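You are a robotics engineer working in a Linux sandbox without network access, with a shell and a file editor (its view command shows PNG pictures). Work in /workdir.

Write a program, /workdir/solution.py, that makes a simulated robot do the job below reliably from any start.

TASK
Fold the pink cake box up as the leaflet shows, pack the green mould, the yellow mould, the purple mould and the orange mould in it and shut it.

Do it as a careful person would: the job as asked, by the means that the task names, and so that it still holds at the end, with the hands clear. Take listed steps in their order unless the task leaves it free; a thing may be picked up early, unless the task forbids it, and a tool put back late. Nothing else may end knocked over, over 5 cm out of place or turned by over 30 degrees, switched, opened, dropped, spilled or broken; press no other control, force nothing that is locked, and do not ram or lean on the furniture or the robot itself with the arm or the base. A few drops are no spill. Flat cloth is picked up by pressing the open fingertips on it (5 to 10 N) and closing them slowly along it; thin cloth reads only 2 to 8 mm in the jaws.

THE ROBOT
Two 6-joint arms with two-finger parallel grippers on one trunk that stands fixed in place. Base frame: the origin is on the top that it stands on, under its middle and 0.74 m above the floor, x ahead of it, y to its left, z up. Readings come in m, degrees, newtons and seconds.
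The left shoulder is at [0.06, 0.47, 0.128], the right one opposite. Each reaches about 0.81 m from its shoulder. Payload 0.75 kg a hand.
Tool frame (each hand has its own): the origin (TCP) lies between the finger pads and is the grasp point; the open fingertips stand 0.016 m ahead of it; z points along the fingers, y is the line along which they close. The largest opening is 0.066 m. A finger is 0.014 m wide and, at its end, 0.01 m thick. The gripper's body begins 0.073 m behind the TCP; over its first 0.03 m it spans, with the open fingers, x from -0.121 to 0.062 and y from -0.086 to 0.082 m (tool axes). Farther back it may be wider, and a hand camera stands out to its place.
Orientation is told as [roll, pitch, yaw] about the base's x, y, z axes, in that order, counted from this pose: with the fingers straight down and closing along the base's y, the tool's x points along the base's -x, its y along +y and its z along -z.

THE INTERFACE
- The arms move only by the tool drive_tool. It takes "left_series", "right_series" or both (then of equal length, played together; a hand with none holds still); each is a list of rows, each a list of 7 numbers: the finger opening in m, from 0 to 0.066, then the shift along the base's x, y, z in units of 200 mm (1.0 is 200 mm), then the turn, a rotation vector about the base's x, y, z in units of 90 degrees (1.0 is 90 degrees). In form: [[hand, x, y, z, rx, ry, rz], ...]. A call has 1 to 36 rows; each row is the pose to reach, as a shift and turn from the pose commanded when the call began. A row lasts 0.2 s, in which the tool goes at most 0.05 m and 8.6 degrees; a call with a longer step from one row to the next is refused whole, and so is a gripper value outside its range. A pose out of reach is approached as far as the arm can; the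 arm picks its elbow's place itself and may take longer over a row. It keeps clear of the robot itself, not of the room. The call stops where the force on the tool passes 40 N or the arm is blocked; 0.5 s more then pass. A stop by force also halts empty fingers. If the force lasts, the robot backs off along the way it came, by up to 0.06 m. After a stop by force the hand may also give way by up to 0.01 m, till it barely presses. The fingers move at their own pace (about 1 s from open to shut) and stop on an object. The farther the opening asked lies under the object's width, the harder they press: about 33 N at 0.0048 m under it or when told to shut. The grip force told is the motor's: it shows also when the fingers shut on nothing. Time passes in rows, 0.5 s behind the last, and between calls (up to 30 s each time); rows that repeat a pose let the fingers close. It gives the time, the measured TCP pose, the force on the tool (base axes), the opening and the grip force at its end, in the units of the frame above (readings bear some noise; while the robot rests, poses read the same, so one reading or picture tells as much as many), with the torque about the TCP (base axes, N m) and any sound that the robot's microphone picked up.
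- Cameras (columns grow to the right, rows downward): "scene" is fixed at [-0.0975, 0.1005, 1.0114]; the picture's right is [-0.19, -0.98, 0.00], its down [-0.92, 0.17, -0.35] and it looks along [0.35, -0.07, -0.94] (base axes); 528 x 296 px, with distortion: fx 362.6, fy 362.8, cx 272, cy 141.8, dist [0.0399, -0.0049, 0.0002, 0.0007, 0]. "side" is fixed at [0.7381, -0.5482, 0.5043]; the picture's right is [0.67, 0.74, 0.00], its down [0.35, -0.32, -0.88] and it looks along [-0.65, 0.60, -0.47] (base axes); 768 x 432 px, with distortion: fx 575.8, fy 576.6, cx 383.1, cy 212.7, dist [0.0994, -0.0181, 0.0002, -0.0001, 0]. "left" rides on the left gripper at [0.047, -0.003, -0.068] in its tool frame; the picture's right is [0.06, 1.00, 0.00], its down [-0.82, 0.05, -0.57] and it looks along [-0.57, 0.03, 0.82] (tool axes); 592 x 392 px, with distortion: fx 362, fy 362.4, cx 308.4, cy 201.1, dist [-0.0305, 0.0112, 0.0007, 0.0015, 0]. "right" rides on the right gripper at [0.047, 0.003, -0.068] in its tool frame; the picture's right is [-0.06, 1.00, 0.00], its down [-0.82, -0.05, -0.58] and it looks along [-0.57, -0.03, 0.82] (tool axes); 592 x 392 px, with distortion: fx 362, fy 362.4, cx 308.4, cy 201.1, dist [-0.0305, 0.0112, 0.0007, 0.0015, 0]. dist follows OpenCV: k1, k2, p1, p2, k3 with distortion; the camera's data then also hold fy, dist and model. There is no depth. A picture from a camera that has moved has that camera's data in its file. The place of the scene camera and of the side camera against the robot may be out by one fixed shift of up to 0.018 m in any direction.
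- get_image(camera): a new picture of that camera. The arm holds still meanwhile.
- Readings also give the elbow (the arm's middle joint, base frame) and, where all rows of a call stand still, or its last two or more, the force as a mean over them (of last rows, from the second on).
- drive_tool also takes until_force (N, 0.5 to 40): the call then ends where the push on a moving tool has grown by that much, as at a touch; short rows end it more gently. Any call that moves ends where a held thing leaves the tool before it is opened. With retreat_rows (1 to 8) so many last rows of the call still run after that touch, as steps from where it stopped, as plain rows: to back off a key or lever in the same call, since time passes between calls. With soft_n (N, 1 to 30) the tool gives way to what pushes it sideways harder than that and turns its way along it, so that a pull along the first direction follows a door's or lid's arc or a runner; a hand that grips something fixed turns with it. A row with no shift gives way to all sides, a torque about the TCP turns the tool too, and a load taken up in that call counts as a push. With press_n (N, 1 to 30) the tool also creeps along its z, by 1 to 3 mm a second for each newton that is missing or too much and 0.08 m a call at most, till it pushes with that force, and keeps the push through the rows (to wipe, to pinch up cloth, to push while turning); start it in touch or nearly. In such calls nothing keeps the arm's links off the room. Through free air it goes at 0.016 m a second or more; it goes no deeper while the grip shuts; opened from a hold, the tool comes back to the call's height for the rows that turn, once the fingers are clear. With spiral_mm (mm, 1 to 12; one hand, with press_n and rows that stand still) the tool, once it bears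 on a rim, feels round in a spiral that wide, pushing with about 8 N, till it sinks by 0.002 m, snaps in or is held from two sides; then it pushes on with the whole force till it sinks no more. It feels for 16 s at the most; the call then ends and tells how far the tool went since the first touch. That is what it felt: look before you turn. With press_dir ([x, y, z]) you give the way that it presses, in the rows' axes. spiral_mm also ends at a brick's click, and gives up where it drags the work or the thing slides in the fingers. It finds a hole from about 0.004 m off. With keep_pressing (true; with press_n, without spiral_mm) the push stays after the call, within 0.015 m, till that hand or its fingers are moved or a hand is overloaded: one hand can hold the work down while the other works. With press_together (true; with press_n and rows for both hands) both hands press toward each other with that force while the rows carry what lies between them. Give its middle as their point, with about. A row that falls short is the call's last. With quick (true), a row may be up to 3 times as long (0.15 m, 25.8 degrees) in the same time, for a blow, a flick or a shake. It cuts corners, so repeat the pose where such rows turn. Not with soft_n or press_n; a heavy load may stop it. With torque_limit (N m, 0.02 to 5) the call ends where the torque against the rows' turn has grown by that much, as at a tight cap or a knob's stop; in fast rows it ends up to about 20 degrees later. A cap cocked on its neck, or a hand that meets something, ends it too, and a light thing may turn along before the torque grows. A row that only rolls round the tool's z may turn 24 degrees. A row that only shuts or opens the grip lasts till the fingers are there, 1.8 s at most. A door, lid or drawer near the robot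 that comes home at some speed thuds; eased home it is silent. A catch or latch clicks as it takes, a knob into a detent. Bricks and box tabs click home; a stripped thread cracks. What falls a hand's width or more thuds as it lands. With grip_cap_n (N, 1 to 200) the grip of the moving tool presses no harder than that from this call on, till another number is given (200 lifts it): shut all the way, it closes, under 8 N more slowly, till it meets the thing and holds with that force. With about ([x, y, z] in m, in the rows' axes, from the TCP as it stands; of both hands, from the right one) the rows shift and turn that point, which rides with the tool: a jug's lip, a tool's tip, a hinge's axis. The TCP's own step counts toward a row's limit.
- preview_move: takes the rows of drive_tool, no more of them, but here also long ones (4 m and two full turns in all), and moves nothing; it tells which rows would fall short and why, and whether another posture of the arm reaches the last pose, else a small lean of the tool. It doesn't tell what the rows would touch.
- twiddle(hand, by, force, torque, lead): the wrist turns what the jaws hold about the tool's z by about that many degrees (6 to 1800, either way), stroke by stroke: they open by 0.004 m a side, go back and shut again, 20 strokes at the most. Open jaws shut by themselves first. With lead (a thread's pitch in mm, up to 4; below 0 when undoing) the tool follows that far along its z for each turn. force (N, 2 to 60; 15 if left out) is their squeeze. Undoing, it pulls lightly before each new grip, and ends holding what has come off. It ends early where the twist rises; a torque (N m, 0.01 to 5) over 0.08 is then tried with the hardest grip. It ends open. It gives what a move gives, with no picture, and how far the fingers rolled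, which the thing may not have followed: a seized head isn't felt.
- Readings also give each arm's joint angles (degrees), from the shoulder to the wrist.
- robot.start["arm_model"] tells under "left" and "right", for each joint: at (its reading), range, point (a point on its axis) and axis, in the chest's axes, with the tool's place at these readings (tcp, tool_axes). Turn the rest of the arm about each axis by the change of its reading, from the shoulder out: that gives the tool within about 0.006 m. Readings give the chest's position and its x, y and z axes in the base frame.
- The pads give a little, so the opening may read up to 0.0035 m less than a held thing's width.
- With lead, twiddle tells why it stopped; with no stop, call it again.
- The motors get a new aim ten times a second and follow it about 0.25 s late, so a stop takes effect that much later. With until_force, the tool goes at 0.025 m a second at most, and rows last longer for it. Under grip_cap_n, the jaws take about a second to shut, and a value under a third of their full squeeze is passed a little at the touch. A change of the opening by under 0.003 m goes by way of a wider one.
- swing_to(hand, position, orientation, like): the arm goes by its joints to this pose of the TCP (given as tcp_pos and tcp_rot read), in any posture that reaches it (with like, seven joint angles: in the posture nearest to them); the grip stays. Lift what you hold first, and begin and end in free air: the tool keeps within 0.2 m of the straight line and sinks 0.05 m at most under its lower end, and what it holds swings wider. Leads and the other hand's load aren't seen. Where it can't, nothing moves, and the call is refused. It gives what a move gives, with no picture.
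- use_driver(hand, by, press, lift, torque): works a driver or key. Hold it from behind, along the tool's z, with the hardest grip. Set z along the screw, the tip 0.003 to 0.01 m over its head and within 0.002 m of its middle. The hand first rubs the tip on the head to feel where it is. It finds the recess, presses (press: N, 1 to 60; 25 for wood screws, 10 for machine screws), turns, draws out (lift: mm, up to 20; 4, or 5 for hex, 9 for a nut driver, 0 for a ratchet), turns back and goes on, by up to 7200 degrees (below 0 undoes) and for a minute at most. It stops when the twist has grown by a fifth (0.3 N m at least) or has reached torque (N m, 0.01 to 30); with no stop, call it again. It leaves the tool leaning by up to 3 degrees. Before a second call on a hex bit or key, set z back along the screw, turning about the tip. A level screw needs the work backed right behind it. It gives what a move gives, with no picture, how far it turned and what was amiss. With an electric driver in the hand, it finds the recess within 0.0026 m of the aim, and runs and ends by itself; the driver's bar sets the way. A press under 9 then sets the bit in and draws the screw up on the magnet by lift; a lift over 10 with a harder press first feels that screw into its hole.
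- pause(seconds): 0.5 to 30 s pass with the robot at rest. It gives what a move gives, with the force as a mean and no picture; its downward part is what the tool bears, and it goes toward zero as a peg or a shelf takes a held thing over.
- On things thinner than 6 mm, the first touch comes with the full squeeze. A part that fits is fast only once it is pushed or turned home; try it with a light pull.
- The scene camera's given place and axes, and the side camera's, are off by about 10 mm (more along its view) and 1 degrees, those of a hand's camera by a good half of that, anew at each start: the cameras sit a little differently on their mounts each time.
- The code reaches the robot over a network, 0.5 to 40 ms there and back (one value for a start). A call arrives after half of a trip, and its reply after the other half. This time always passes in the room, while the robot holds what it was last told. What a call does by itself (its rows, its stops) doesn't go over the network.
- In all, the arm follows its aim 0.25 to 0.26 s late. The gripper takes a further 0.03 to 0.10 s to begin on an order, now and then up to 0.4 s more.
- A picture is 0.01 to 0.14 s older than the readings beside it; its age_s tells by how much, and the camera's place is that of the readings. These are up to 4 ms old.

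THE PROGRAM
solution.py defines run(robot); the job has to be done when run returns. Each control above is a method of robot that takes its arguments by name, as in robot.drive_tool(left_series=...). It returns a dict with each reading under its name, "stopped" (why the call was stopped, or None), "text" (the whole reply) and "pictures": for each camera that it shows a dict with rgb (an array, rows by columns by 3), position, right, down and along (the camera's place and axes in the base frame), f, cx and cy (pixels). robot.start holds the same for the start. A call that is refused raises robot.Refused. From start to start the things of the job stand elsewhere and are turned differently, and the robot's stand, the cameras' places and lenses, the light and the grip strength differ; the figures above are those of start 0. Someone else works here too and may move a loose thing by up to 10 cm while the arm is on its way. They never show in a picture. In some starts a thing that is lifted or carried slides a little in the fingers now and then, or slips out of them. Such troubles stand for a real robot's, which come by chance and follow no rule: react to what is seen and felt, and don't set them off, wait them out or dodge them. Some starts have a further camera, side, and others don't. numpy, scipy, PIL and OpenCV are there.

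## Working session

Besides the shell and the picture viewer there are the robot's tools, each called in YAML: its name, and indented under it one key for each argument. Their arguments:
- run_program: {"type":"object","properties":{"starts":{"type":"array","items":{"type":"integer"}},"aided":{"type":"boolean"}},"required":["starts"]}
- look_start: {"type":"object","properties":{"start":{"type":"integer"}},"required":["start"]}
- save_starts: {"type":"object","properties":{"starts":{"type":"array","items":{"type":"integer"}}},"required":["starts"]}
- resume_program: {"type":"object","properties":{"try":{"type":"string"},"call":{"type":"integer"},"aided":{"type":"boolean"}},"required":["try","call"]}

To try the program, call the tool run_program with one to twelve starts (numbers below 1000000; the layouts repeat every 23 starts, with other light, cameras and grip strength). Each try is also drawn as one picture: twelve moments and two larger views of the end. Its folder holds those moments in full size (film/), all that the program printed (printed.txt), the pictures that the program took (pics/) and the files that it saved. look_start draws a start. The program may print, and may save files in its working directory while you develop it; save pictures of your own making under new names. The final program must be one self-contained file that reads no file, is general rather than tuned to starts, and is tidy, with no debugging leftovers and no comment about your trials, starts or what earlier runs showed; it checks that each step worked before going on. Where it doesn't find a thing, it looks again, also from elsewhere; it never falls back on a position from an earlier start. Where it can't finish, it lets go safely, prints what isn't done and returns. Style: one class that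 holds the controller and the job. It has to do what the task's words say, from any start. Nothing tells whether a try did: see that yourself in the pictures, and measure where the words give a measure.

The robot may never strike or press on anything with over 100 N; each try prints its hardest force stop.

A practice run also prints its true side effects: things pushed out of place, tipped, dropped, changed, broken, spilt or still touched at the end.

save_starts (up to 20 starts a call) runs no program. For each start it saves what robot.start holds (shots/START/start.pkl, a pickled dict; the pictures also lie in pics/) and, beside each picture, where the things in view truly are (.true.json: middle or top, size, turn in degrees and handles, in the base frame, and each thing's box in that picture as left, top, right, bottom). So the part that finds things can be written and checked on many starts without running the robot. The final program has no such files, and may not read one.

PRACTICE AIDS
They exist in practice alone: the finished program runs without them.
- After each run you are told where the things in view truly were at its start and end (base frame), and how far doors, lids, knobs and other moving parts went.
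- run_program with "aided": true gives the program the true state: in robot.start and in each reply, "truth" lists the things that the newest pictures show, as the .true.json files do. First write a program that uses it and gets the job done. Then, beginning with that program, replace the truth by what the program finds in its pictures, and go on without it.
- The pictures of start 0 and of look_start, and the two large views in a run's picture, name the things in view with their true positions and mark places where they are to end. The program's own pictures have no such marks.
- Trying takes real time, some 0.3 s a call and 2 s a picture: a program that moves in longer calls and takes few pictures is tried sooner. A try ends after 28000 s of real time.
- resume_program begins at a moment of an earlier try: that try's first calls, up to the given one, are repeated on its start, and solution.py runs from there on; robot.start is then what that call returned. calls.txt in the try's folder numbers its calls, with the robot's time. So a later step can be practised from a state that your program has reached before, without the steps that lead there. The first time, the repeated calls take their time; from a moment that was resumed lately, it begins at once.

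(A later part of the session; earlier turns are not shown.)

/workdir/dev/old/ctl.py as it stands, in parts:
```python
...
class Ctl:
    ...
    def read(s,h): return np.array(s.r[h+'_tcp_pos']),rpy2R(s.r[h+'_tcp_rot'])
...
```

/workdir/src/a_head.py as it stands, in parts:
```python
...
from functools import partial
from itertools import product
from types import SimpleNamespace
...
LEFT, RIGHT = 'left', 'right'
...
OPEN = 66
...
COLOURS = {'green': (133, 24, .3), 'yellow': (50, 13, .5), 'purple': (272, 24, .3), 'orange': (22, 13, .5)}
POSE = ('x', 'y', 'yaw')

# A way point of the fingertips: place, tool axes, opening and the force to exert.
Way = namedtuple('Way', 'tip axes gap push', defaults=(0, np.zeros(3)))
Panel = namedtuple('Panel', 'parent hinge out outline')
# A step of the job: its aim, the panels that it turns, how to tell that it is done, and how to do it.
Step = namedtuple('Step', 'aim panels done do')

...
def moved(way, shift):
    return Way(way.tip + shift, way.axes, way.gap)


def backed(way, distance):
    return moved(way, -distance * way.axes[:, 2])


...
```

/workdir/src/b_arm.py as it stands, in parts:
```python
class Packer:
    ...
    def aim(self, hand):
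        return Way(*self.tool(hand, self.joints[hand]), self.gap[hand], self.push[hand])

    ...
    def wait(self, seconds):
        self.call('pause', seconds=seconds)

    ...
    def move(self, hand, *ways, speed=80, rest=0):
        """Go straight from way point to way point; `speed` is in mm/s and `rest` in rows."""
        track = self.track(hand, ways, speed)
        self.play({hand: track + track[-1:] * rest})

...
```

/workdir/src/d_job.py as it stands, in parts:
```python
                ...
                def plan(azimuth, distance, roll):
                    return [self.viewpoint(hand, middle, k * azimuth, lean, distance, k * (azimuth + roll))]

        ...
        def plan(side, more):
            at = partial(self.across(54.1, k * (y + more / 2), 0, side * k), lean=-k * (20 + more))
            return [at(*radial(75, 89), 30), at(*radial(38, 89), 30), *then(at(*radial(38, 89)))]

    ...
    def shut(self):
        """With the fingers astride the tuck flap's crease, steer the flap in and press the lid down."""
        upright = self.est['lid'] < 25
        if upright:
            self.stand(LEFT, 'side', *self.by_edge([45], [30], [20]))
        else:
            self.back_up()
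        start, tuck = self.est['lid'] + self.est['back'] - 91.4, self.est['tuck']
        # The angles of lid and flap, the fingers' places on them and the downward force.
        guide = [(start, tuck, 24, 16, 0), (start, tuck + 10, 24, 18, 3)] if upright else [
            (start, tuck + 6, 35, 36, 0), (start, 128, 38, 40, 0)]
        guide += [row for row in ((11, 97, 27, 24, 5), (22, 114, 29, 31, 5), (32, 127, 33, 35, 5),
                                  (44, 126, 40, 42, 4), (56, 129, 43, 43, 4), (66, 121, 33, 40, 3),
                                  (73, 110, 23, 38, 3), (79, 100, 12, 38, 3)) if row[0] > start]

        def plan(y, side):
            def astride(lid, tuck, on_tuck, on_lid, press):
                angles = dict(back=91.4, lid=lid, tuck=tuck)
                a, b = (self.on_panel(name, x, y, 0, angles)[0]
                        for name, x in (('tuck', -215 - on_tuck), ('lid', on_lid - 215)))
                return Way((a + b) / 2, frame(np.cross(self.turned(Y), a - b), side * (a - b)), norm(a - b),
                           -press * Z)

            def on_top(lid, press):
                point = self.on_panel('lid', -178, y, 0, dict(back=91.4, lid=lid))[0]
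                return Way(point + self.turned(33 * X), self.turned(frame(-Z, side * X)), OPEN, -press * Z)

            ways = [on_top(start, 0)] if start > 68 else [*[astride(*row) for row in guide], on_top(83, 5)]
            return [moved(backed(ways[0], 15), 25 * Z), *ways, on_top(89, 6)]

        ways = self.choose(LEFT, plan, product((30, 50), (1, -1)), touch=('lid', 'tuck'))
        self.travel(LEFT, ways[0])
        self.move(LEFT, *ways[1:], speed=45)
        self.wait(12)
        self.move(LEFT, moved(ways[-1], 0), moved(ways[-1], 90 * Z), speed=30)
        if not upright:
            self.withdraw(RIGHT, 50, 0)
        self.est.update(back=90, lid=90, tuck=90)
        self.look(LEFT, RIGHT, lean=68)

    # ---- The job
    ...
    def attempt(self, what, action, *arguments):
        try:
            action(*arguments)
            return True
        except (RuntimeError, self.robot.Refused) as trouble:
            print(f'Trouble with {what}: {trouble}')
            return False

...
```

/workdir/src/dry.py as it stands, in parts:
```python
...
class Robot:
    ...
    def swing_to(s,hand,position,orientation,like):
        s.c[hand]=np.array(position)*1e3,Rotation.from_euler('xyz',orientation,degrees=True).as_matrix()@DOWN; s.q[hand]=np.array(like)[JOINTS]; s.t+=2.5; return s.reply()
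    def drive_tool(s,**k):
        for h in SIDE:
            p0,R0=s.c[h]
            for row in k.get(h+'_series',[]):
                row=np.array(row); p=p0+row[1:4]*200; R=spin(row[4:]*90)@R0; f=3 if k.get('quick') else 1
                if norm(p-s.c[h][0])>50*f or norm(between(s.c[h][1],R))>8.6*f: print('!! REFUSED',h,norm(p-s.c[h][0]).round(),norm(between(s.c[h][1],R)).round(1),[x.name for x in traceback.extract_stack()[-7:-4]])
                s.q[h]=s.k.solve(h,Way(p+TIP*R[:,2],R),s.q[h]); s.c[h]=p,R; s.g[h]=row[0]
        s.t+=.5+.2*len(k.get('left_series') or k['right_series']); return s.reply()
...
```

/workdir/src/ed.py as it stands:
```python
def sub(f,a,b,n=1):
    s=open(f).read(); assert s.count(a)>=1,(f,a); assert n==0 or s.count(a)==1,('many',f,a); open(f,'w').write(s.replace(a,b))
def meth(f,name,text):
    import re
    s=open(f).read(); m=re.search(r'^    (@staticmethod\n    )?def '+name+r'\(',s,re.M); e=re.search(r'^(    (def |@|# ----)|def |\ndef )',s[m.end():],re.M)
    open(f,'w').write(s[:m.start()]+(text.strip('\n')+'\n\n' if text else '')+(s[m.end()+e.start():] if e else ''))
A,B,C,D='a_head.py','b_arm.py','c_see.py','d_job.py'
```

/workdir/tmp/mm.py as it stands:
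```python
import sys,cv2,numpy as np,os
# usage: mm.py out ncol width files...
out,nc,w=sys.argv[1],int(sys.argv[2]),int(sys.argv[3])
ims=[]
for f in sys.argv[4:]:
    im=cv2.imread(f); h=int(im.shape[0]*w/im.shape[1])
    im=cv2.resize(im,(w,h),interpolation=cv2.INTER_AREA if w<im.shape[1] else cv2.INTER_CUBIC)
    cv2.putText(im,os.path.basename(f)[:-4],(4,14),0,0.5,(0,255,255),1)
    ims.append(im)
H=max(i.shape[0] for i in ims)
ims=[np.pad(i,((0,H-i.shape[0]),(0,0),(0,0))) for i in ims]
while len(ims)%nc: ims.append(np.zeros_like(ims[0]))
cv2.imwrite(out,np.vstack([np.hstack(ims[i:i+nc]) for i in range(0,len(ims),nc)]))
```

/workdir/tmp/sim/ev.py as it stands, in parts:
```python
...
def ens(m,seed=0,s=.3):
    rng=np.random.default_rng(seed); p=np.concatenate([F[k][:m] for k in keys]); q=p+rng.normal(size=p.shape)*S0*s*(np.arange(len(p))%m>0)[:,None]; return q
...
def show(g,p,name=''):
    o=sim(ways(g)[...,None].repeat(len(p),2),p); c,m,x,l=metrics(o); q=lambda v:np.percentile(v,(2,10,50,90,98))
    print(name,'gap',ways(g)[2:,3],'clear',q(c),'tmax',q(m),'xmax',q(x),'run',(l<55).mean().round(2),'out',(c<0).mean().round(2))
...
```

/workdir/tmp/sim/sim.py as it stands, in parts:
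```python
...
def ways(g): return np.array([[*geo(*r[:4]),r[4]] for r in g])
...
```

run_program:
  starts: [14,20]
  aided: true

```text
start 14: the program ran to its end; ended at 1295 s after 571 calls; force stops 0; side effects: none; picture: runs/076_start14/film.png
truly, at the start (base frame, m): pink cake box middle [0.159, -0.149, 0.002], turned 53.0 degrees; mould middle [0.094, 0.223, 0.02], turned 62.0 degrees; pink cake box inside top [0.156, -0.147, 0.003], turned 53.0 degrees; mould middle [0.134, 0.297, 0.02], turned 69.0 degrees; mould middle [0.02, 0.263, 0.02], turned 76.0 degrees; mould middle [0.06, 0.337, 0.02], turned 83.0 degrees; pink cake box left front ear middle [0.146, -0.301, 0.002], turned to -0.0 degrees (shut 90.0, open 0.0); pink cake box front wall middle [0.224, -0.199, 0.002], turned to -0.0 degrees (shut 90.0, open 0.0); small white board middle [0.077, 0.28, 0.005], turned 62.0 degrees; pink cake box left outer wall middle [0.077, -0.258, 0.002], turned to -0.0 degrees (shut 90.0, open 0.0); pink cake box left wall top middle [0.058, -0.284, 0.002], turned to 0.0 degrees (shut 90.0, open 0.0); pink cake box right front ear middle [0.301, -0.095, 0.002], turned to -0.0 degrees (shut 90.0, open 0.0); pink cake box left inner wall middle [0.04, -0.308, 0.002], turned to 0.0 degrees (shut 90.0, open 0.0)
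truly, at the end (base frame, m): pink cake box middle [0.356, 0.02, 0.002], turned 88.0 degrees; mould middle [0.322, -0.057, 0.013], turned 43.0 degrees; pink cake box inside top [0.352, 0.021, 0.003], turned 88.0 degrees; mould middle [0.324, -0.003, 0.013], turned 97.0 degrees; mould middle [0.329, 0.049, 0.013], turned 102.0 degrees; mould middle [0.329, 0.1, 0.013], turned 175.0 degrees; pink cake box right lid wing middle [0.339, 0.117, 0.104], turned to 94.6 degrees (shut 90.0, open 0.0); pink cake box right wall top middle [0.36, 0.126, 0.058], turned to 85.4 degrees (shut 90.0, open 0.0); pink cake box right outer wall middle [0.36, 0.129, 0.03], turned to 89.6 degrees (shut 90.0, open 0.0); pink cake box right back ear middle [0.33, 0.127, 0.028], turned to 89.5 degrees (shut 90.0, open 0.0); pink cake box right inner wall middle [0.36, 0.122, 0.031], turned to 94.5 degrees (shut 90.0, open 0.0); pink cake box right front ear middle [0.391, 0.124, 0.029], turned to 89.5 degrees (shut 90.0, open 0.0); pink cake box left lid wing middle [0.332, -0.076, 0.104], turned to 88.3 degrees (shut 90.0, open 0.0); pink cake box left wall top middle [0.352, -0.085, 0.058], turned to 83.5 degrees (shut 90.0, open 0.0); small white board middle [0.077, 0.28, 0.005], turned 62.0 degrees; pink cake box left outer wall middle [0.352, -0.088, 0.03], turned to 89.5 degrees (shut 90.0, open 0.0)
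truly, parts that move: pink cake box left front ear turns from 90 (shut) to 0 (open) degrees: -0 at the start, -24.6 to 156.1 on the way, 89.5 at the end; pink cake box front wall turns from 90 (shut) to 0 (open) degrees: -0 at the start, -0 to 146.8 on the way, 87.8 at the end; pink cake box left outer wall turns from 90 (shut) to 0 (open) degrees: -0 at the start, -0 to 90.6 on the way, 89.5 at the end; pink cake box left wall top turns from 90 (shut) to 0 (open) degrees: 0 at the start, 0 to 98.9 on the way, 83.5 at the end; pink cake box right front ear turns from 90 (shut) to 0 (open) degrees: -0 at the start, -24.6 to 154.3 on the way, 89.5 at the end; pink cake box left inner wall turns from 90 (shut) to 0 (open) degrees: 0 at the start, 0 to 111.4 on the way, 95.8 at the end; pink cake box left back ear turns from 90 (shut) to 0 (open) degrees: 0 at the start, -38.4 to 145.9 on the way, 89.5 at the end; pink cake box right outer wall turns from 90 (shut) to 0 (open) degrees: -0 at the start, -0 to 90.6 on the way, 89.6 at the end
Not done: the lid shut;

start 20: the program ran to its end; ended at 1161 s after 478 calls; force stops 1, the hardest at 44 N; side effects: cake box on the floor; picture: runs/076_start20/film.png
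truly, at the start (base frame, m): pink cake box middle [0.209, -0.101, 0.002], turned 81.0 degrees; mould middle [0.012, 0.239, 0.02], turned -82.0 degrees; pink cake box inside top [0.205, -0.1, 0.003], turned 81.0 degrees; mould middle [0.024, 0.156, 0.02], turned -75.0 degrees; mould middle [0.095, 0.251, 0.02], turned -68.0 degrees; mould middle [0.107, 0.168, 0.02], turned -61.0 degrees; pink cake box left front ear middle [0.269, -0.24, 0.002], turned to -0.0 degrees (shut 90.0, open 0.0); pink cake box left inner wall middle [0.179, -0.297, 0.002], turned to 0.0 degrees (shut 90.0, open 0.0); pink cake box left wall top middle [0.184, -0.267, 0.002], turned to 0.0 degrees (shut 90.0, open 0.0); pink cake box left outer wall middle [0.188, -0.236, 0.002], turned to -0.0 degrees (shut 90.0, open 0.0); pink cake box front wall middle [0.29, -0.113, 0.002], turned to -0.0 degrees (shut 90.0, open 0.0); pink cake box left back ear middle [0.11, -0.216, 0.002], turned to 0.0 degrees (shut 90.0, open 0.0)
truly, at the end (base frame, m): pink cake box middle [0.68, 0.021, -0.738], turned -2.0 degrees; mould middle [0.598, 0.018, -0.719], turned 37.0 degrees; pink cake box inside top [0.68, 0.025, -0.737], turned -2.0 degrees; mould middle [0.688, 0.058, -0.719], turned 117.0 degrees; mould middle [0.714, 0.036, -0.719], turned -1.0 degrees; mould middle [0.754, 0.038, -0.727], turned -122.0 degrees; small white board middle [0.057, 0.202, 0.005], turned -83.0 degrees
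truly, parts that move: pink cake box left front ear turns from 90 (shut) to 0 (open) degrees: -0 at the start, -25.7 to 157 on the way, 89.5 at the end; pink cake box left inner wall turns from 90 (shut) to 0 (open) degrees: 0 at the start, 0 to 112.6 on the way, 94.9 at the end; pink cake box left wall top turns from 90 (shut) to 0 (open) degrees: 0 at the start, 0 to 98.8 on the way, 84.3 at the end; pink cake box left outer wall turns from 90 (shut) to 0 (open) degrees: -0 at the start, -0 to 90.7 on the way, 89.5 at the end; pink cake box front wall turns from 90 (shut) to 0 (open) degrees: -0 at the start, -0 to 147.2 on the way, 88 at the end; pink cake box left back ear turns from 90 (shut) to 0 (open) degrees: 0 at the start, -38.3 to 145.6 on the way, 89.5 at the end; pink cake box left lid wing turns from 90 (shut) to 0 (open) degrees: 0 at the start, 0 to 156.7 on the way, 92 at the end; pink cake box back wall turns from 90 (shut) to 0 (open) degrees: -0 at the start, -0.2 to 155.9 on the way, 91.4 at the end
Trouble with getting the lid shut: stopped in row 2 (left hand): the force on the tool passed its limit at 44 ; Trouble with going on: the box was not recognised; Not done: the lid shut;
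```

```bash
cd /workdir/runs; for d in 076_*; do echo == $d; sed -n '/^lid_shut/,$p' $d/log.txt | cut -c1-400 | head -24; grep -A4 side_flap $d/log.txt | cut -c1-200; done
```

```text
== 076_start14
lid_shut #385
  look34 0.86 t1016 (269 23 0) err[-6.6  0.2  0. ] lid=-3 be+=81[90] top+=80[86] i+=101[94]
  SHUT -1/68 x276t0 e-1,-0 | 0/76 x276t0 e-1,-0 | 13/95 x276t0 e-2,1 | 14/107 x276t0 e-2,-2 | 3/69 x299t0 e0,-4 | 5/68 x316t0 e-1,-1 | 20/81 x317t0 e-1,1 | 24/81 x318t0 e-1,-0 | 20/80 x319t0 e-3,4 | 10/87 x323t0 e-6,8 | 8/88 x333t0 e-8,8 | 8/89 x333t0 e-9,14
  look35 0.84 t1072 (336 30 -6) err[-6.6  1.9  0.9] lid=5 be+=81[90] top+=80[86] i+=101[93]
lid_shut #425
    tight grab_side left (1, 32, 14) margin 18@0 room 5@1
  look36 0.88 t1089 (275 23 0) err[-6.8  3.4  0.4] be+=81[90] top+=80[86] i+=101[94]
  look37 0.84 t1102 (273 20 0) err[-6.2  0.   0.4] be+=81[90] top+=80[86] i+=101[94]
  SHUT 8/68 x279t0 e-1,-0 | 9/75 x279t0 e-0,1 | 15/97 x278t0 e2,-2 | 19/103 x277t0 e0,-2 | 10/69 x293t0 e-2,-4 | 11/68 x310t0 e1,-3 | 23/77 x315t0 e-1,-1 | 27/77 x315t0 e-1,-2 | 20/79 x321t0 e-4,5 | 10/88 x326t0 e-6,7 | 8/88 x337t0 e-8,8 | 8/89 x337t0 e-8,14
  look38 0.83 t1143 (338 26 -5) err[-6.7  1.8  1. ] be+=81[90] top+=81[86] i+=101[94]
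lid_shut #473
    tight grab_side left (1, 32, 14) margin 18@0 room 5@1
  look39 0.88 t1161 (277 23 1) err[-7.1  3.4  0.6] be+=81[90] top+=81[86] i+=101[94]
  look40 0.85 t1172 (272 19 0) err[-7.  -0.1  0.2] be+=80[90] top+=81[86] i+=101[94]
  SHUT 10/68 x279t0 e-1,-0 | 11/78 x279t0 e0,-1 | 17/91 x275t0 e0,-1 | 30/91 x275t0 e-0,0 | 26/107 x274t0 e-1,2 | 15/69 x301t0 e-1,0 | 26/71 x311t0 e1,-1 | 28/74 x314t0 e-1,-1 | 21/78 x321t0 e-3,5 | 10/86 x327t0 e-5,8 | 10/87 x337t0 e-8,8 | 10/88 x337t0 e-8,13
  look41 0.84 t1215 (337 24 -5) err[-5.7  2.1  1.1] lid=10 be+=80[90] top+=81[86] i+=101[94]
lid_shut #521
    tight grab_side left (1, 32, 14) margin 18@0 room 4@1
  look42 0.89 t1233 (274 24 1) err[-6.4  3.3  0.6] be+=80[90] top+=81[86] i+=101[95]
  look43 0.81 t1244 (268 21 0) err[-6.6 -0.2  0.1] be+=80[90] top+=81[86] i+=101[95]
  SHUT 12/67 x275t0 e-1,-0 | 13/74 x275t0 e1,-0 | 15/92 x275t0 e1,1 | 30/91 x275t0 e2,1 | 28/104 x272t0 e3,-0 | 32/107 x276t0 e-2,6 | 35/68 x286t0 e-4,4 | 31/69 x294t0 e-7,10 | 22/73 x313t0 e-4,7 | 10/88 x322t0 e-6,7 | 10/87 x331t0 e-8,7 | 10/88 x332t0 e-8,14
  look44 0.79 t1286 (350 23 -2) err[-6.3  2.5  0.4] tuck=56 be+=80[90] i+=101[94]
Not done: the lid shut
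side_flap+_raised #159
  look13 0.81 t460 (267 -95 -5) err[-6.   0.6  0.2] o+=44 top+=32[30]
side_flap-_raised #169
  look14 0.86 t485 (267 4 0) err[-5.8  2.1  0.2]
  look15 0.90 t506 (269 3 1) err[-6.6  2.6  0.5] back=79 o-=44 top-=30
side_wall-_locked #191
  look16 0.90 t520 (269 2 0) err[-6.6  2.2  0.5] back=88
== 076_start20
lid_shut #370
  look32 0.88 t1004 (269 22 -0) err[ 2.7 -2.1 -0.2] be+=84[90] i+=100[95] be-=82[90]
    STOP #388 stopped in row 3 (left hand): the held thing left the tool; the commanded pose is now the  [array([  5., -11.,   0.]), array([0., 1., 0.])]
  SHUT -1/70 x266t0 e-2,0 | 0/80 x266t0 e-1,-1 | 10/105 x266t0 e-2,-2 | -2/97 x282t0 e-2,-2 | 2/70 x289t0 e-0,-5 | 5/70 x303t0 e-1,-2 | 20/80 x303t0 e-1,1 | 25/80 x303t0 e-0,-1 | 20/79 x305t0 e-3,4 | 10/88 x311t0 e-4,7 | 8/89 x319t0 e-9,8 | 8/90 x319t0 e-9,14
  look33 0.85 t1049 (336 23 -9) err[ 3.2 -0.6 -0.1] back=93 lid=7 tuck=63 be+=84[90] i+=100[94]
lid_shut #412
    tight grab_side left (1, 32, 14) margin 10@0 room 5@1
  look34 0.91 t1066 (274 24 0) err[2.7 1.9 0.1] be+=84[90]
  look35 0.88 t1078 (270 19 0) err[ 2.9 -2.1  0.2] be+=84[90] i+=101[95] be-=84[90]
    STOP #450 stopped in row 2 (left hand): the force on the tool passed its limit at 44 N (the readings [array([-3.,  3.,  1.]), array([-6., -7., -5.])]
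Trouble with getting the lid shut: stopped in row 2 (left hand): the force on the tool passed its limit at 44 N (the readings are from after the stop); the commanded pose is now the measured one
    STOP #453 stopped in row 7 (left hand): the held thing left the tool; the commanded pose is now the  [array([ 10., -10.,   4.]), array([-7., -6., -6.])]
    STOP #456 stopped in row 5 (left hand): the held thing left the tool; the commanded pose is now the  [array([ 7., -8.,  2.]), array([-8., -8., -6.])]
    NOTE #460 heard: thud, thud, thud, thud
Trouble with going on: the box was not recognised
Not done: the lid shut
side_flap+_raised #150
  look12 0.81 t448 (268 -95 -4) err[ 2. -1.  0.] o+=45 top+=31 i+=5[2]
side_flap-_raised #160
  look13 0.93 t474 (267 6 -0) err[ 2.4  1.3 -0.3] back=78
  look14 0.90 t495 (269 4 -0) err[ 2.1  0.3 -0. ] o-=45 top-=31
side_wall-_locked #182
  look15 0.91 t509 (269 4 -0) err[ 2.2  0.3 -0.1] back=88
```

View /workdir/runs/076_start20/film.png

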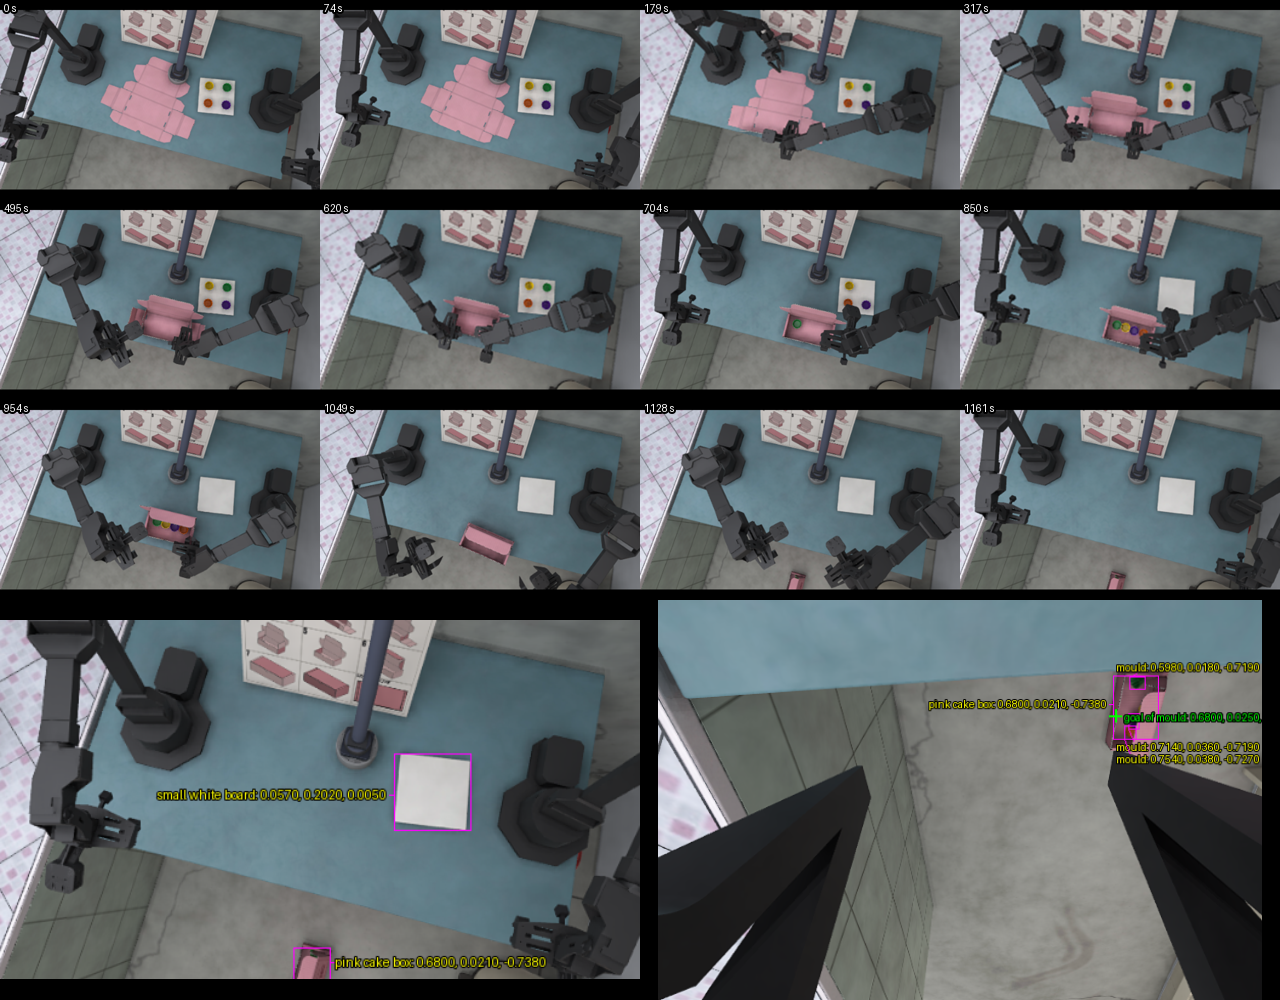

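```bash
cd /workdir/runs/076_start20; sed -n '436,462p' calls.txt | cut -c1-260; ls s4[3-5]*.png; python3 /workdir/tmp/mm.py /workdir/tmp/v.png 3 500 $(ls s4[3-5]*.png)
```

```text
436 1088.3 s drive_tool
437 1088.3 s get_image
438 1089.4 s drive_tool
439 1089.4 s get_image
440 1090.6 s drive_tool
441 1090.6 s get_image
442 1091.8 s drive_tool
443 1091.8 s get_image
444 1093.3 s drive_tool
445 1093.3 s get_image
446 1094.2 s drive_tool
447 1094.2 s get_image
448 1095.7 s drive_tool
449 1095.7 s get_image
450 1096.9 s drive_tool
451 1097.6 s swing_to
452 1098.3 s swing_to
453 1100.6 s drive_tool
454 1101.4 s swing_to
455 1102.1 s swing_to
456 1103.6 s drive_tool
457 1104.3 s swing_to
458 1105.1 s swing_to
459 1110.8 s drive_tool
460 1118.1 s drive_tool
461 1121.2 s drive_tool
462 1124.7 s drive_tool
s431.png
s433.png
s435.png
s437.png
s439.png
s441.png
s443.png
s445.png
s447.png
s449.png
```

View /workdir/tmp/v.png

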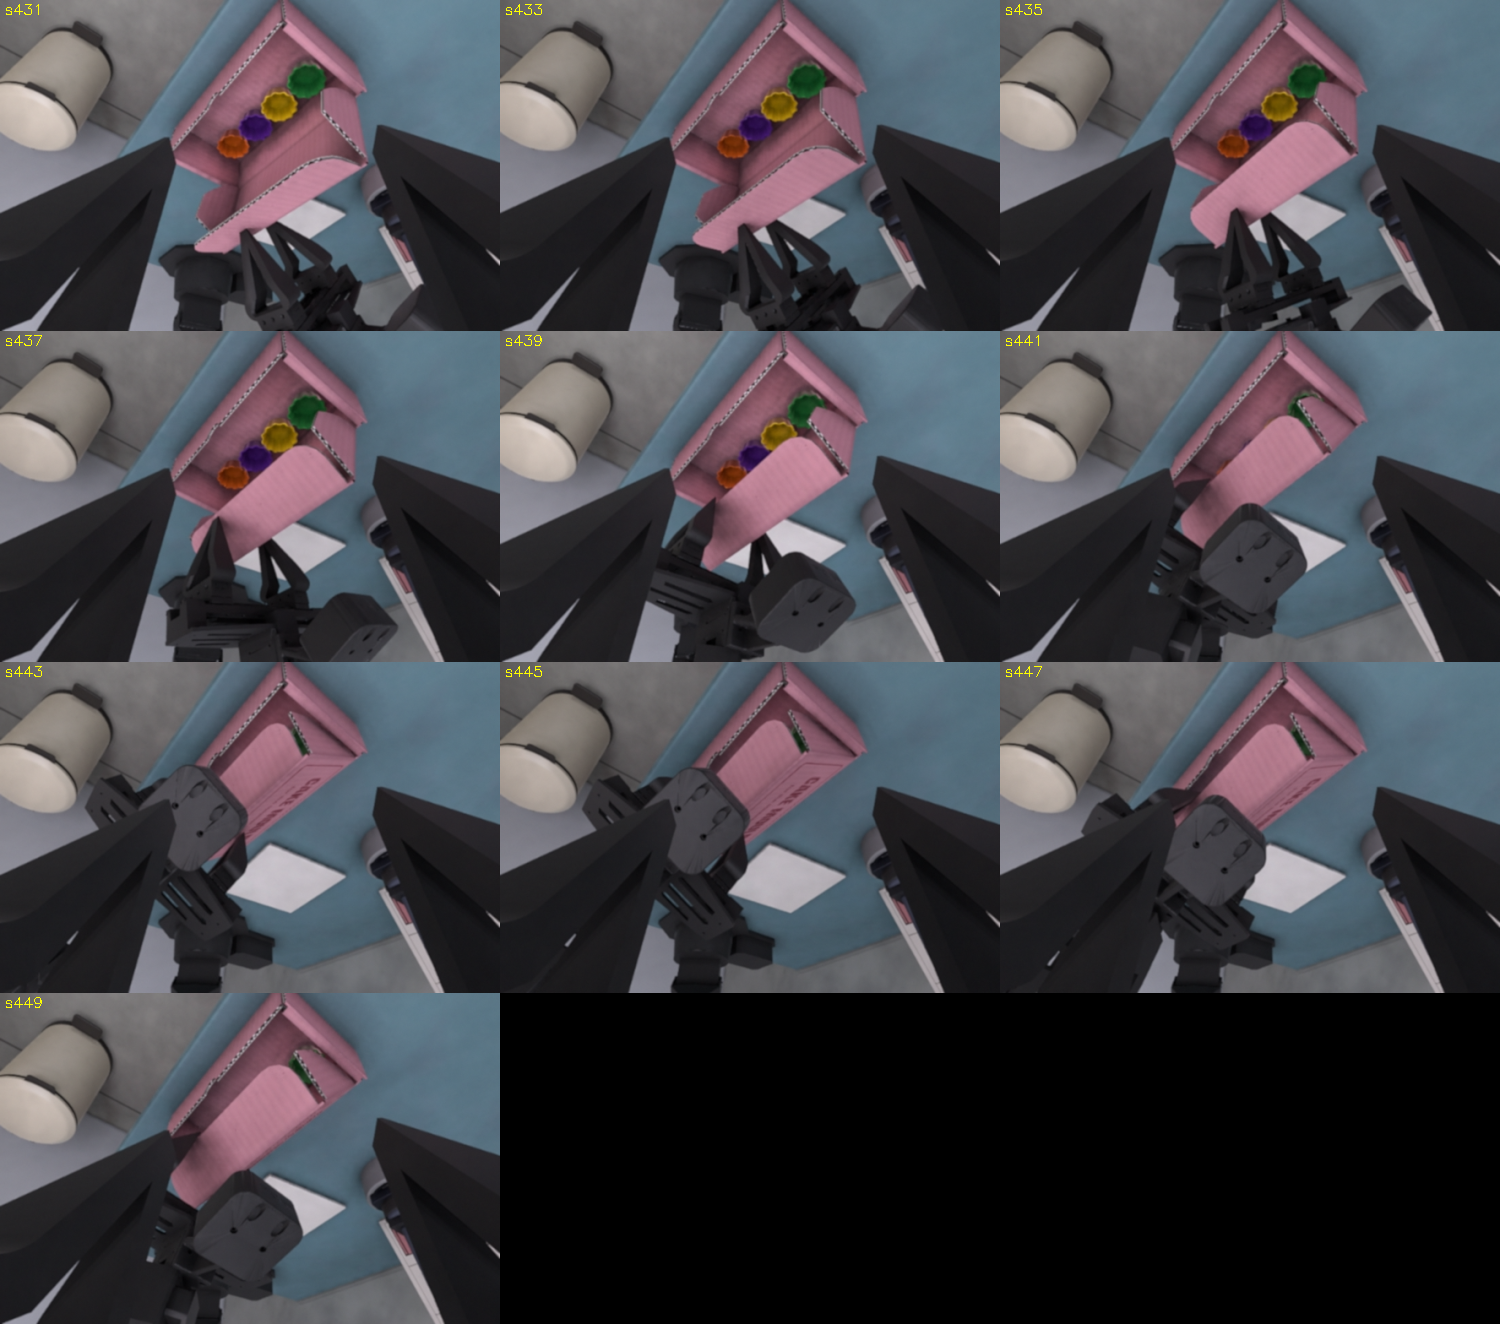

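```bash
cd /workdir/tmp/sim; export OMP_NUM_THREADS=1; cat > pv.py <<'E'
from ev import *
G=[(0,70,24,16,0),(0,80,24,18,3),(11,97,27,24,5),(22,114,29,31,5),(32,127,33,35,5),(44,126,40,42,4),(56,129,43,43,4),(66,121,33,40,3),(73,110,23,38,3),(79,100,12,38,3)]
p=ens(12); show(G,p,'final')
for name,H in (('a',G[:5]+[(44,110,37,39,3),(56,85,30,39,3),(66,75,25,38,3),(73,70,15,38,3),(79,70,10,38,3)]),('b',G[:6]+[(56,90,30,39,3),(66,75,25,38,3),(73,70,15,38,3),(79,70,10,38,3)])): show(H,p,name)
E
python3 pv.py; cd /workdir/src; awk 'length>100' sol.py | wc -l; awk 'length>110' sol.py | wc -l; awk 'length>120' sol.py; python3 -m pyflakes sol.py 2>&1 | head; python3 -m pycodestyle --version
```

```text
final gap [36. 35. 33. 40. 40. 39. 39. 40.] clear [12. 15. 17. 19. 33.] tmax [124. 126. 128. 130. 136.] xmax [ 0.  1.  2.  4. 50.] run 0.02 out 0.01
a gap [36. 35. 33. 46. 53. 52. 47. 44.] clear [-21. -19. -16.   0.  51.] tmax [123. 125. 128. 130. 133.] xmax [ 0.  1.  2. 11. 63.] run 0.03 out 0.9
b gap [36. 35. 33. 40. 51. 52. 47. 44.] clear [-19. -17. -13.  -7.  43.] tmax [123. 125. 128. 130. 136.] xmax [ 0.  1.  3.  5. 52.] run 0.02 out 0.96
100
29
                    max(norm(p1 - p) / 9, norm(between(r, r1)) / 3.4) for (p, r), (p1, r1) in zip(poses, poses[1:])]) - 1e-3))
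                inside(*row) for row in ((165, 65, -32, 3), (190, 90, -16, 3, 1), (205, 100, -5, 3, 2), (220, 100, 3, 2, 2),
            self.press_down(hand, [(4, 104.8 * k, 60.5, k * a, 12, 180 - k * a) for a in (0, 45, 90)], 14, 20, touch=names)
python3.13: No module named pyflakes
python3.13: No module named pycodestyle
```

```bash
cd /workdir/src; for f in a_head.py b_arm.py c_see.py d_job.py; do awk -v f=$f 'length>108 {print f":"NR": "$0}' $f; done; cat dry.py | head -80
```

```text
b_arm.py:181:                 self.command[h], self.gap[h], self.joints[h], self.trend[h], self.push[h] = rows[h][done - 1]
b_arm.py:199:                 track.append((q, last.gap + u * (way.gap - last.gap), last.push + u * (way.push - last.push)))
b_arm.py:243:         points, whole = (np.r_[hand_points(tip, axes, gap, n), tip + self.load[hand] @ axes.T] for n in (skip, 0))
b_arm.py:317:                     max(norm(p1 - p) / 9, norm(between(r, r1)) / 3.4) for (p, r), (p1, r1) in zip(poses, poses[1:])]) - 1e-3))
c_see.py:38:         rgb, inside = (cv2.undistort(image, lens, np.asarray(picture['dist'])) for image in (rgb, 0 * rgb[..., 0] + 1))
c_see.py:41:         vote = np.where(red > 248, np.clip((pinkness - .01) / .02, 0, 1), np.clip((pinkness - .08) / .04, -1, 1))
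c_see.py:48:             axes=Rotation.from_matrix(np.c_[picture['right'], picture['down'], picture['along']]).as_matrix())
c_see.py:56:                 hidden |= cv2.dilate(cv2.morphologyEx(dark, cv2.MORPH_OPEN, np.ones((11, 11))), np.ones((11, 11)))
c_see.py:94:         corners = [origin + (PANELS[name].outline + 1.5 * Z) @ axes.T for name, (axes, origin) in placed.items()]
c_see.py:112:             return self.overlap(views) - sum(((self.est[k] - start[k]) / spreads[k]) ** 2 for k in spreads) / 2
c_see.py:146:         return origins[OWNERS[chosen], None] + np.einsum('nij,nkj->nki', axes[OWNERS[chosen]], MARKS[chosen])
c_see.py:180:         normal, slope = np.diag(spreads ** -2), (np.array([self.est[key] for key in keys]) - means) / spreads ** 2
c_see.py:252:         for azimuth, (lean, distance), roll in product(range(0, 360, 45), ((15, 330), (42, 270)), range(0, 360, 45)):
c_see.py:259:             chosen.append(max(postures, key=lambda p: min(norm(p[0] - q) for q in [c[0] for c in chosen] or [last])))
c_see.py:270:             self.search([view], {(view.name, i): spread for i, spread in enumerate((4, 4, 4, 15, 15, 15))}, 5)
c_see.py:275:         priors = self.priors(dict(x=20, y=20, yaw=3)) | self.wobble('scene', 1, 10) | self.wobble(scene.name, .002, .02)
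c_see.py:291:             pixels = self.project(view, np.stack(np.broadcast_arrays(xs[:, None], ys, 0), -1)).astype(np.float32)
d_job.py:9:                 if not any(self.find_blank(self.view_from(h, self.viewpoint(h, 200 * X, 60 * SIDE[h], 20, 420, 0)))
d_job.py:34:         limp = ['back'] + [name for name in ('wing+', 'wing-') if self.est[name] < 45] if self.est['back'] else []
d_job.py:37:         priors = self.priors(pose | {name: 1.5 for name in FOLDS if self.est[name]} | dict.fromkeys(loose, 4))
d_job.py:41:         return sum((abs(self.misfit(v)) < 1.5).sum() for v in views) / max(60, sum(v.expected for v in views))
d_job.py:230:             return [Way(start + u * (place - start) + turn(Z, a) @ (point[0], k * point[1], 3 + 10 * sin(lean)),
d_job.py:239:         self.move_both({h: [b._replace(push=force * (.3 * unit(b.tip - a.tip) - Z)) for a, b in zip(w, w[1:])]
d_job.py:260:                   1.5 + length * sin(angle) - 1.5 * cos(angle) - depth * sin(finger), finger - 90, gap, 1, lean)
d_job.py:269:             return [at(r, z, pitch, OPEN, 1, lean) for r, z, pitch in ((74, 14, -30), (66, -22, -35), (44, -22, -48))] \
d_job.py:273:         ways = self.choose(RIGHT, plan, ((0, 54), (15, 60), (25, 66), (35, 70)), slice(10), touch=PANELS, alone=True)
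d_job.py:303:                 + [self.scoop(at, 211, a, gap, 28, np.interp(a, (18, 50), (first, last))) for a, gap in rise] \
d_job.py:331:         self.press_down(LEFT, [(-8, 60, 22, 90, lean) for lean in (20, 30, 12)], 12, 40, touch=('lid', 'back', 'wing+'))
d_job.py:446:                 inside(*row) for row in ((165, 65, -32, 3), (190, 90, -16, 3, 1), (205, 100, -5, 3, 2), (220, 100, 3, 2, 2),
d_job.py:465:             self.press_down(hand, [(4, 104.8 * k, 60.5, k * a, 12, 180 - k * a) for a in (0, 45, 90)], 14, 20, touch=names)
d_job.py:516:             return Way(centre + heading @ (17.5, 0, 7 + 6 * sin(sway)), heading @ turn(X, -sway) @ tilt(0, 21, 90))
d_job.py:520:             return [moved(way, self.turned(shift)) for shift in ((20, 0, 80), (8, 0, 36), (3, 0, 15), (0, 0, 0))]
d_job.py:522:         sway = max((0, 10, 20, 28), key=lambda s: min(1, self.rate(LEFT, put(s), 14, 1, touch=('base', *COLOURS))))
d_job.py:528:         above, astride = self.choose(LEFT, get, product((0, -30, 30, -60, 60, -90, 90)), touch=[colour], skip=3)
d_job.py:563:             return [backed(pinch(first, 44), 40), pinch(first, 44), *map(pinch, (*inward, *span(top, rest, 15))),
d_job.py:587:             return [at(-26, 75), at(-26, 37), at(-12, 37), at(5, 35), at(18, 26), at(26, 14), at(31, 2), at(32, -11),
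d_job.py:669:             yield f'the side flap{SIGN[k]} raised', *folded('outer' + SIGN[k], 25), partial(self.raise_side, k)
d_job.py:722:         print('Not done: ' + ', '.join(step.aim for step in left) if left else 'The box is packed and shut.')
"""kinematic dry run: perfect robot, every step succeeds"""
import sys,pickle,time; sys.path.insert(0,'../dev')
import dsol; from dsol import *
import lay
dsol.SAVE=False; dsol.VERBOSE='-v' in sys.argv
EDGE={6:310,8:310,12:260,7:410,9:410,18:410,19:410}
class Robot:
    class Refused(Exception): pass
    def __init__(s,n):
        s.start=pickle.load(open(f'/workdir/shots/{n}/start.pkl','rb')); s.t=0; s.k=Packer(s); s.q=dict(s.k.joints); s.c={h:s.k.tcp(h,s.q[h]) for h in SIDE}; s.g={h:.066 for h in SIDE}
    def reply(s):
        r=dict(s.start,time=s.t,stopped=None,text='')
        for h in SIDE:
            p,R=s.k.tcp(h,s.q[h]); r[h+'_tcp_pos']=p/1e3; r[h+'_tcp_rot']=Rotation.from_matrix(R@DOWN).as_euler('xyz',degrees=True); r[h+'_joint angles']=np.insert(s.q[h],2,0); r[h+'_finger_gap']=max(s.g[h],.004)
        return r
    def swing_to(s,hand,position,orientation,like):
        s.c[hand]=np.array(position)*1e3,Rotation.from_euler('xyz',orientation,degrees=True).as_matrix()@DOWN; s.q[hand]=np.array(like)[JOINTS]; s.t+=2.5; return s.reply()
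    def drive_tool(s,**k):
        for h in SIDE:
            p0,R0=s.c[h]
            for row in k.get(h+'_series',[]):
                row=np.array(row); p=p0+row[1:4]*200; R=spin(row[4:]*90)@R0; f=3 if k.get('quick') else 1
                if norm(p-s.c[h][0])>50*f or norm(between(s.c[h][1],R))>8.6*f: print('!! REFUSED',h,norm(p-s.c[h][0]).round(),norm(between(s.c[h][1],R)).round(1),[x.name for x in traceback.extract_stack()[-7:-4]])
                s.q[h]=s.k.solve(h,Way(p+TIP*R[:,2],R),s.q[h]); s.c[h]=p,R; s.g[h]=row[0]
        s.t+=.5+.2*len(k.get('left_series') or k['right_series']); return s.reply()
    def get_image(s,camera): s.t+=1.2; return {'pictures':s.start['pictures']}
    def pause(s,seconds): s.t+=seconds; return s.reply()
class Dry(Dbg):
    def photograph(s,c): s.robot.get_image(camera=c)
    def get_bearings(s):
        for h in(RIGHT,LEFT): s.park(h)
        tr=lay.things(s.no); b=[x for x in tr if x['name']=='pink cake box'][0]; s.est.update(x=b['centre'][0]*1e3,y=b['centre'][1]*1e3,yaw=b['yaw']-90); s.edge=EDGE.get(s.no,360)
        s.moulds=dict(zip(COLOURS,np.unique([x['centre'] for x in tr if x['name']=='mould'],axis=0)*1e3-10.5*Z)); s.board=list(s.moulds.values()); n=len(s.survey(RIGHT)+s.survey(LEFT)); s.seen=dict(s.est)
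        if n<18: print('views',n)
    def search(s,*a): pass
    def overlap(s,v): return 1
    def measure(s,v,l): s.clicks=1; return 1
    def note_moulds(s,v): return []
    def sight(s,v,c): s.flip=-getattr(s,'flip',1); r=unit(np.array([s.flip*.3,0,-1])); return s.moulds[c]+19.5*Z-200*r,r
    def pack(s,c): super().pack(c); s.moulds[c]=s.on_box(-14,44*list(COLOURS).index(c)-66,3)
    def is_packed(s,c): return s.est['tuck']>40 or super().is_packed(c)
    def fold_ear(s,w,k):
        super().fold_ear(w,k)
        if w=='back': s.est['back']=75
    def take(s,step): s.aimed=step.aim; return Packer.take(s,step)
    def trace(s,v,n): pass
class Syn(Dbg):
    """synthetic pictures of what the program expects"""
    def photograph(s,c):
        rb=s.robot.rb; k=rb.k; p=dict(rb.start['pictures'][c]); p['dist']=np.zeros(5); s.robot.get_image(camera=c)
        if c in SIDE:
            tip,R=k.tool(c,rb.q[c]); p['position']=(tip+R@k.mount[c][0])/1e3; p['right'],p['down'],p['along']=(R@k.mount[c][1]).T
        if s.seen: k.est.update({a:s.est[a] for a in(*POSE,*FOLDS)})
        else: b=[x for x in lay.things(s.no) if x['name']=='pink cake box'][0]; k.est.update(x=b['centre'][0]*1e3,y=b['centre'][1]*1e3,yaw=b['yaw']-90)
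        if not k.moulds: k.moulds=dict(zip(COLOURS,np.unique([x['centre'] for x in lay.things(s.no) if x['name']=='mould'],axis=0)*1e3-10.5*Z))
        for i,m in enumerate(COLOURS):
            if s.seen and m not in s.moulds: k.moulds[m]=k.on_box(-14,44*i-66,3)
        v=k.develop(c,p); H,W=v.vote.shape; G=np.stack(np.meshgrid(np.arange(W),np.arange(H)),-1).reshape(-1,2); eye,r=k.rays(v,G)
        im=np.where(((eye-r*eye[2]/r[:,2:])[:,:1]<EDGE.get(s.no,360)),[90,140,160],[150,150,140]); m=cv2.dilate(k.outline(v,k.placed()).astype(np.uint8),np.ones((7,7))).ravel()>0
        im[np.nonzero(m)[0][meets_pink(eye,r[m],k.placed())]]=230,160,180
        for n,col in zip(COLOURS,((20,160,60),(220,190,20),(100,20,170),(240,100,20))): im[norm(np.cross(k.moulds[n]+19.5*Z-eye,unit(r)))<21]=col
        p['rgb']=im.reshape(H,W,3).astype(np.uint8); s.clicks=1; return s.develop(c,p)
import builtins
for n in [int(a) for a in sys.argv[1:] if a[0]!='-']:
    t=time.time(); s=(Syn if '-s' in sys.argv else Dry)(Spy(Robot(n))); s.no=n; s.aimed=''; dsol.print=lambda *a:builtins.print(*a,'<',s.aimed[4:]); print('==',n); s.work(); print(round(s.robot.t),'s',s.robot.n,'calls, cpu',round(time.time()-t))
```

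```bash
cd /workdir/src; export OMP_NUM_THREADS=1
cat > e9.py <<'E'
from ed import *
sub(A,"POSE = ('x', 'y', 'yaw')\n","""POSE = ('x', 'y', 'yaw')
# The stages of shutting: the angles of lid and tuck flap, how far from their crease the fingers lie on
# the flap and on the lid, and the downward force. The flap stays bent in until it has passed the front
# wall, but never so far that it loses the spring by which it holds the lid down.
SHUTTING = ((11, 97, 27, 24, 5), (22, 114, 29, 31, 5), (32, 127, 33, 35, 5), (44, 126, 40, 42, 4),
            (56, 129, 43, 43, 4), (66, 121, 33, 40, 3), (73, 110, 23, 38, 3), (79, 100, 12, 38, 3))
""")
s=open(D).read(); i=s.index("        # The angles of lid and flap, the fingers'"); j=s.index("        def plan(y, side):\n            def astride")
s=s[:i]+"""        if upright:
            stages = [(start, tuck, 24, 16, 0), (start, tuck + 10, 24, 18, 3)]
        else:
            stages = [(start, tuck + 6, 35, 36, 0), (start, 128, 38, 40, 0)]
        stages += [stage for stage in SHUTTING if stage[0] > start]

"""+s[j:]; open(D,'w').write(s)
sub(D,"""            ways = [on_top(start, 0)] if start > 68 else [*[astride(*row) for row in guide], on_top(83, 5)]
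""","""            ways = [on_top(start, 0)] if start > 68 else [*starmap(astride, stages), on_top(83, 5)]
""")
sub(A,"from itertools import product","from itertools import product, starmap")
sub(D,"""        self.move(LEFT, *ways[1:], speed=45)
        self.wait(12)
        self.move(LEFT, moved(ways[-1], 0), moved(ways[-1], 90 * Z), speed=30)
""","""        try:
            self.move(LEFT, *ways[1:], speed=45)
            self.wait(12)
        finally:
            opened = moved(self.aim(LEFT), 0)._replace(gap=OPEN)
            self.move(LEFT, opened, backed(opened, 90), speed=30)
            self.trail[LEFT] = []
""")
sub(D,"except (RuntimeError, self.robot.Refused) as trouble:","except (RuntimeError, ValueError, self.robot.Refused) as trouble:")
E
python3 e9.py; sh mk.sh; mkdir -p ref; cp a_head.py b_arm.py c_see.py d_job.py ref/
python3 - <<'E'
s=open('dry.py').read()
if 'STREAM' not in s:
    s=s.replace("    def swing_to(s,hand,position,orientation,like):\n","    def swing_to(s,hand,position,orientation,like):\n        STREAM.append(np.r_[position,orientation,like])\n").replace("    def drive_tool(s,**k):\n","    def drive_tool(s,**k):\n        STREAM.extend(np.ravel(v)*1. for v in k.values())\n").replace("class Robot:","STREAM=[]\nclass Robot:")
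    s+="\nimport os\nif 'OUT' in os.environ: np.save(os.environ['OUT'],np.concatenate(STREAM))\n"
    open('dry.py','w').write(s)
E
time (OUT=/tmp/ref0.npy python3 dry.py 0 -s > /tmp/d0 & OUT=/tmp/ref12.npy python3 dry.py 12 -s > /tmp/d12; wait); tail -n 4 /tmp/d0 /tmp/d12 | cut -c1-200
```

```text
==> /tmp/d0 <==
lid_shut #362 < 
  look31 1.00 t797 (270 20 -0) < 
  look32 0.99 t830 (270 20 -0) lid=88 tuck=90 < 
The box is packed and shut. < 

==> /tmp/d12 <==
  look32 0.97 t802 (199 45 0) < 
  look33 0.98 t812 (199 45 0) < 
  look34 0.97 t845 (199 45 0) lid=89 tuck=90 < 
The box is packed and shut. < 
real	6m0.451s
user	11m35.026s
sys	0m3.054s
```

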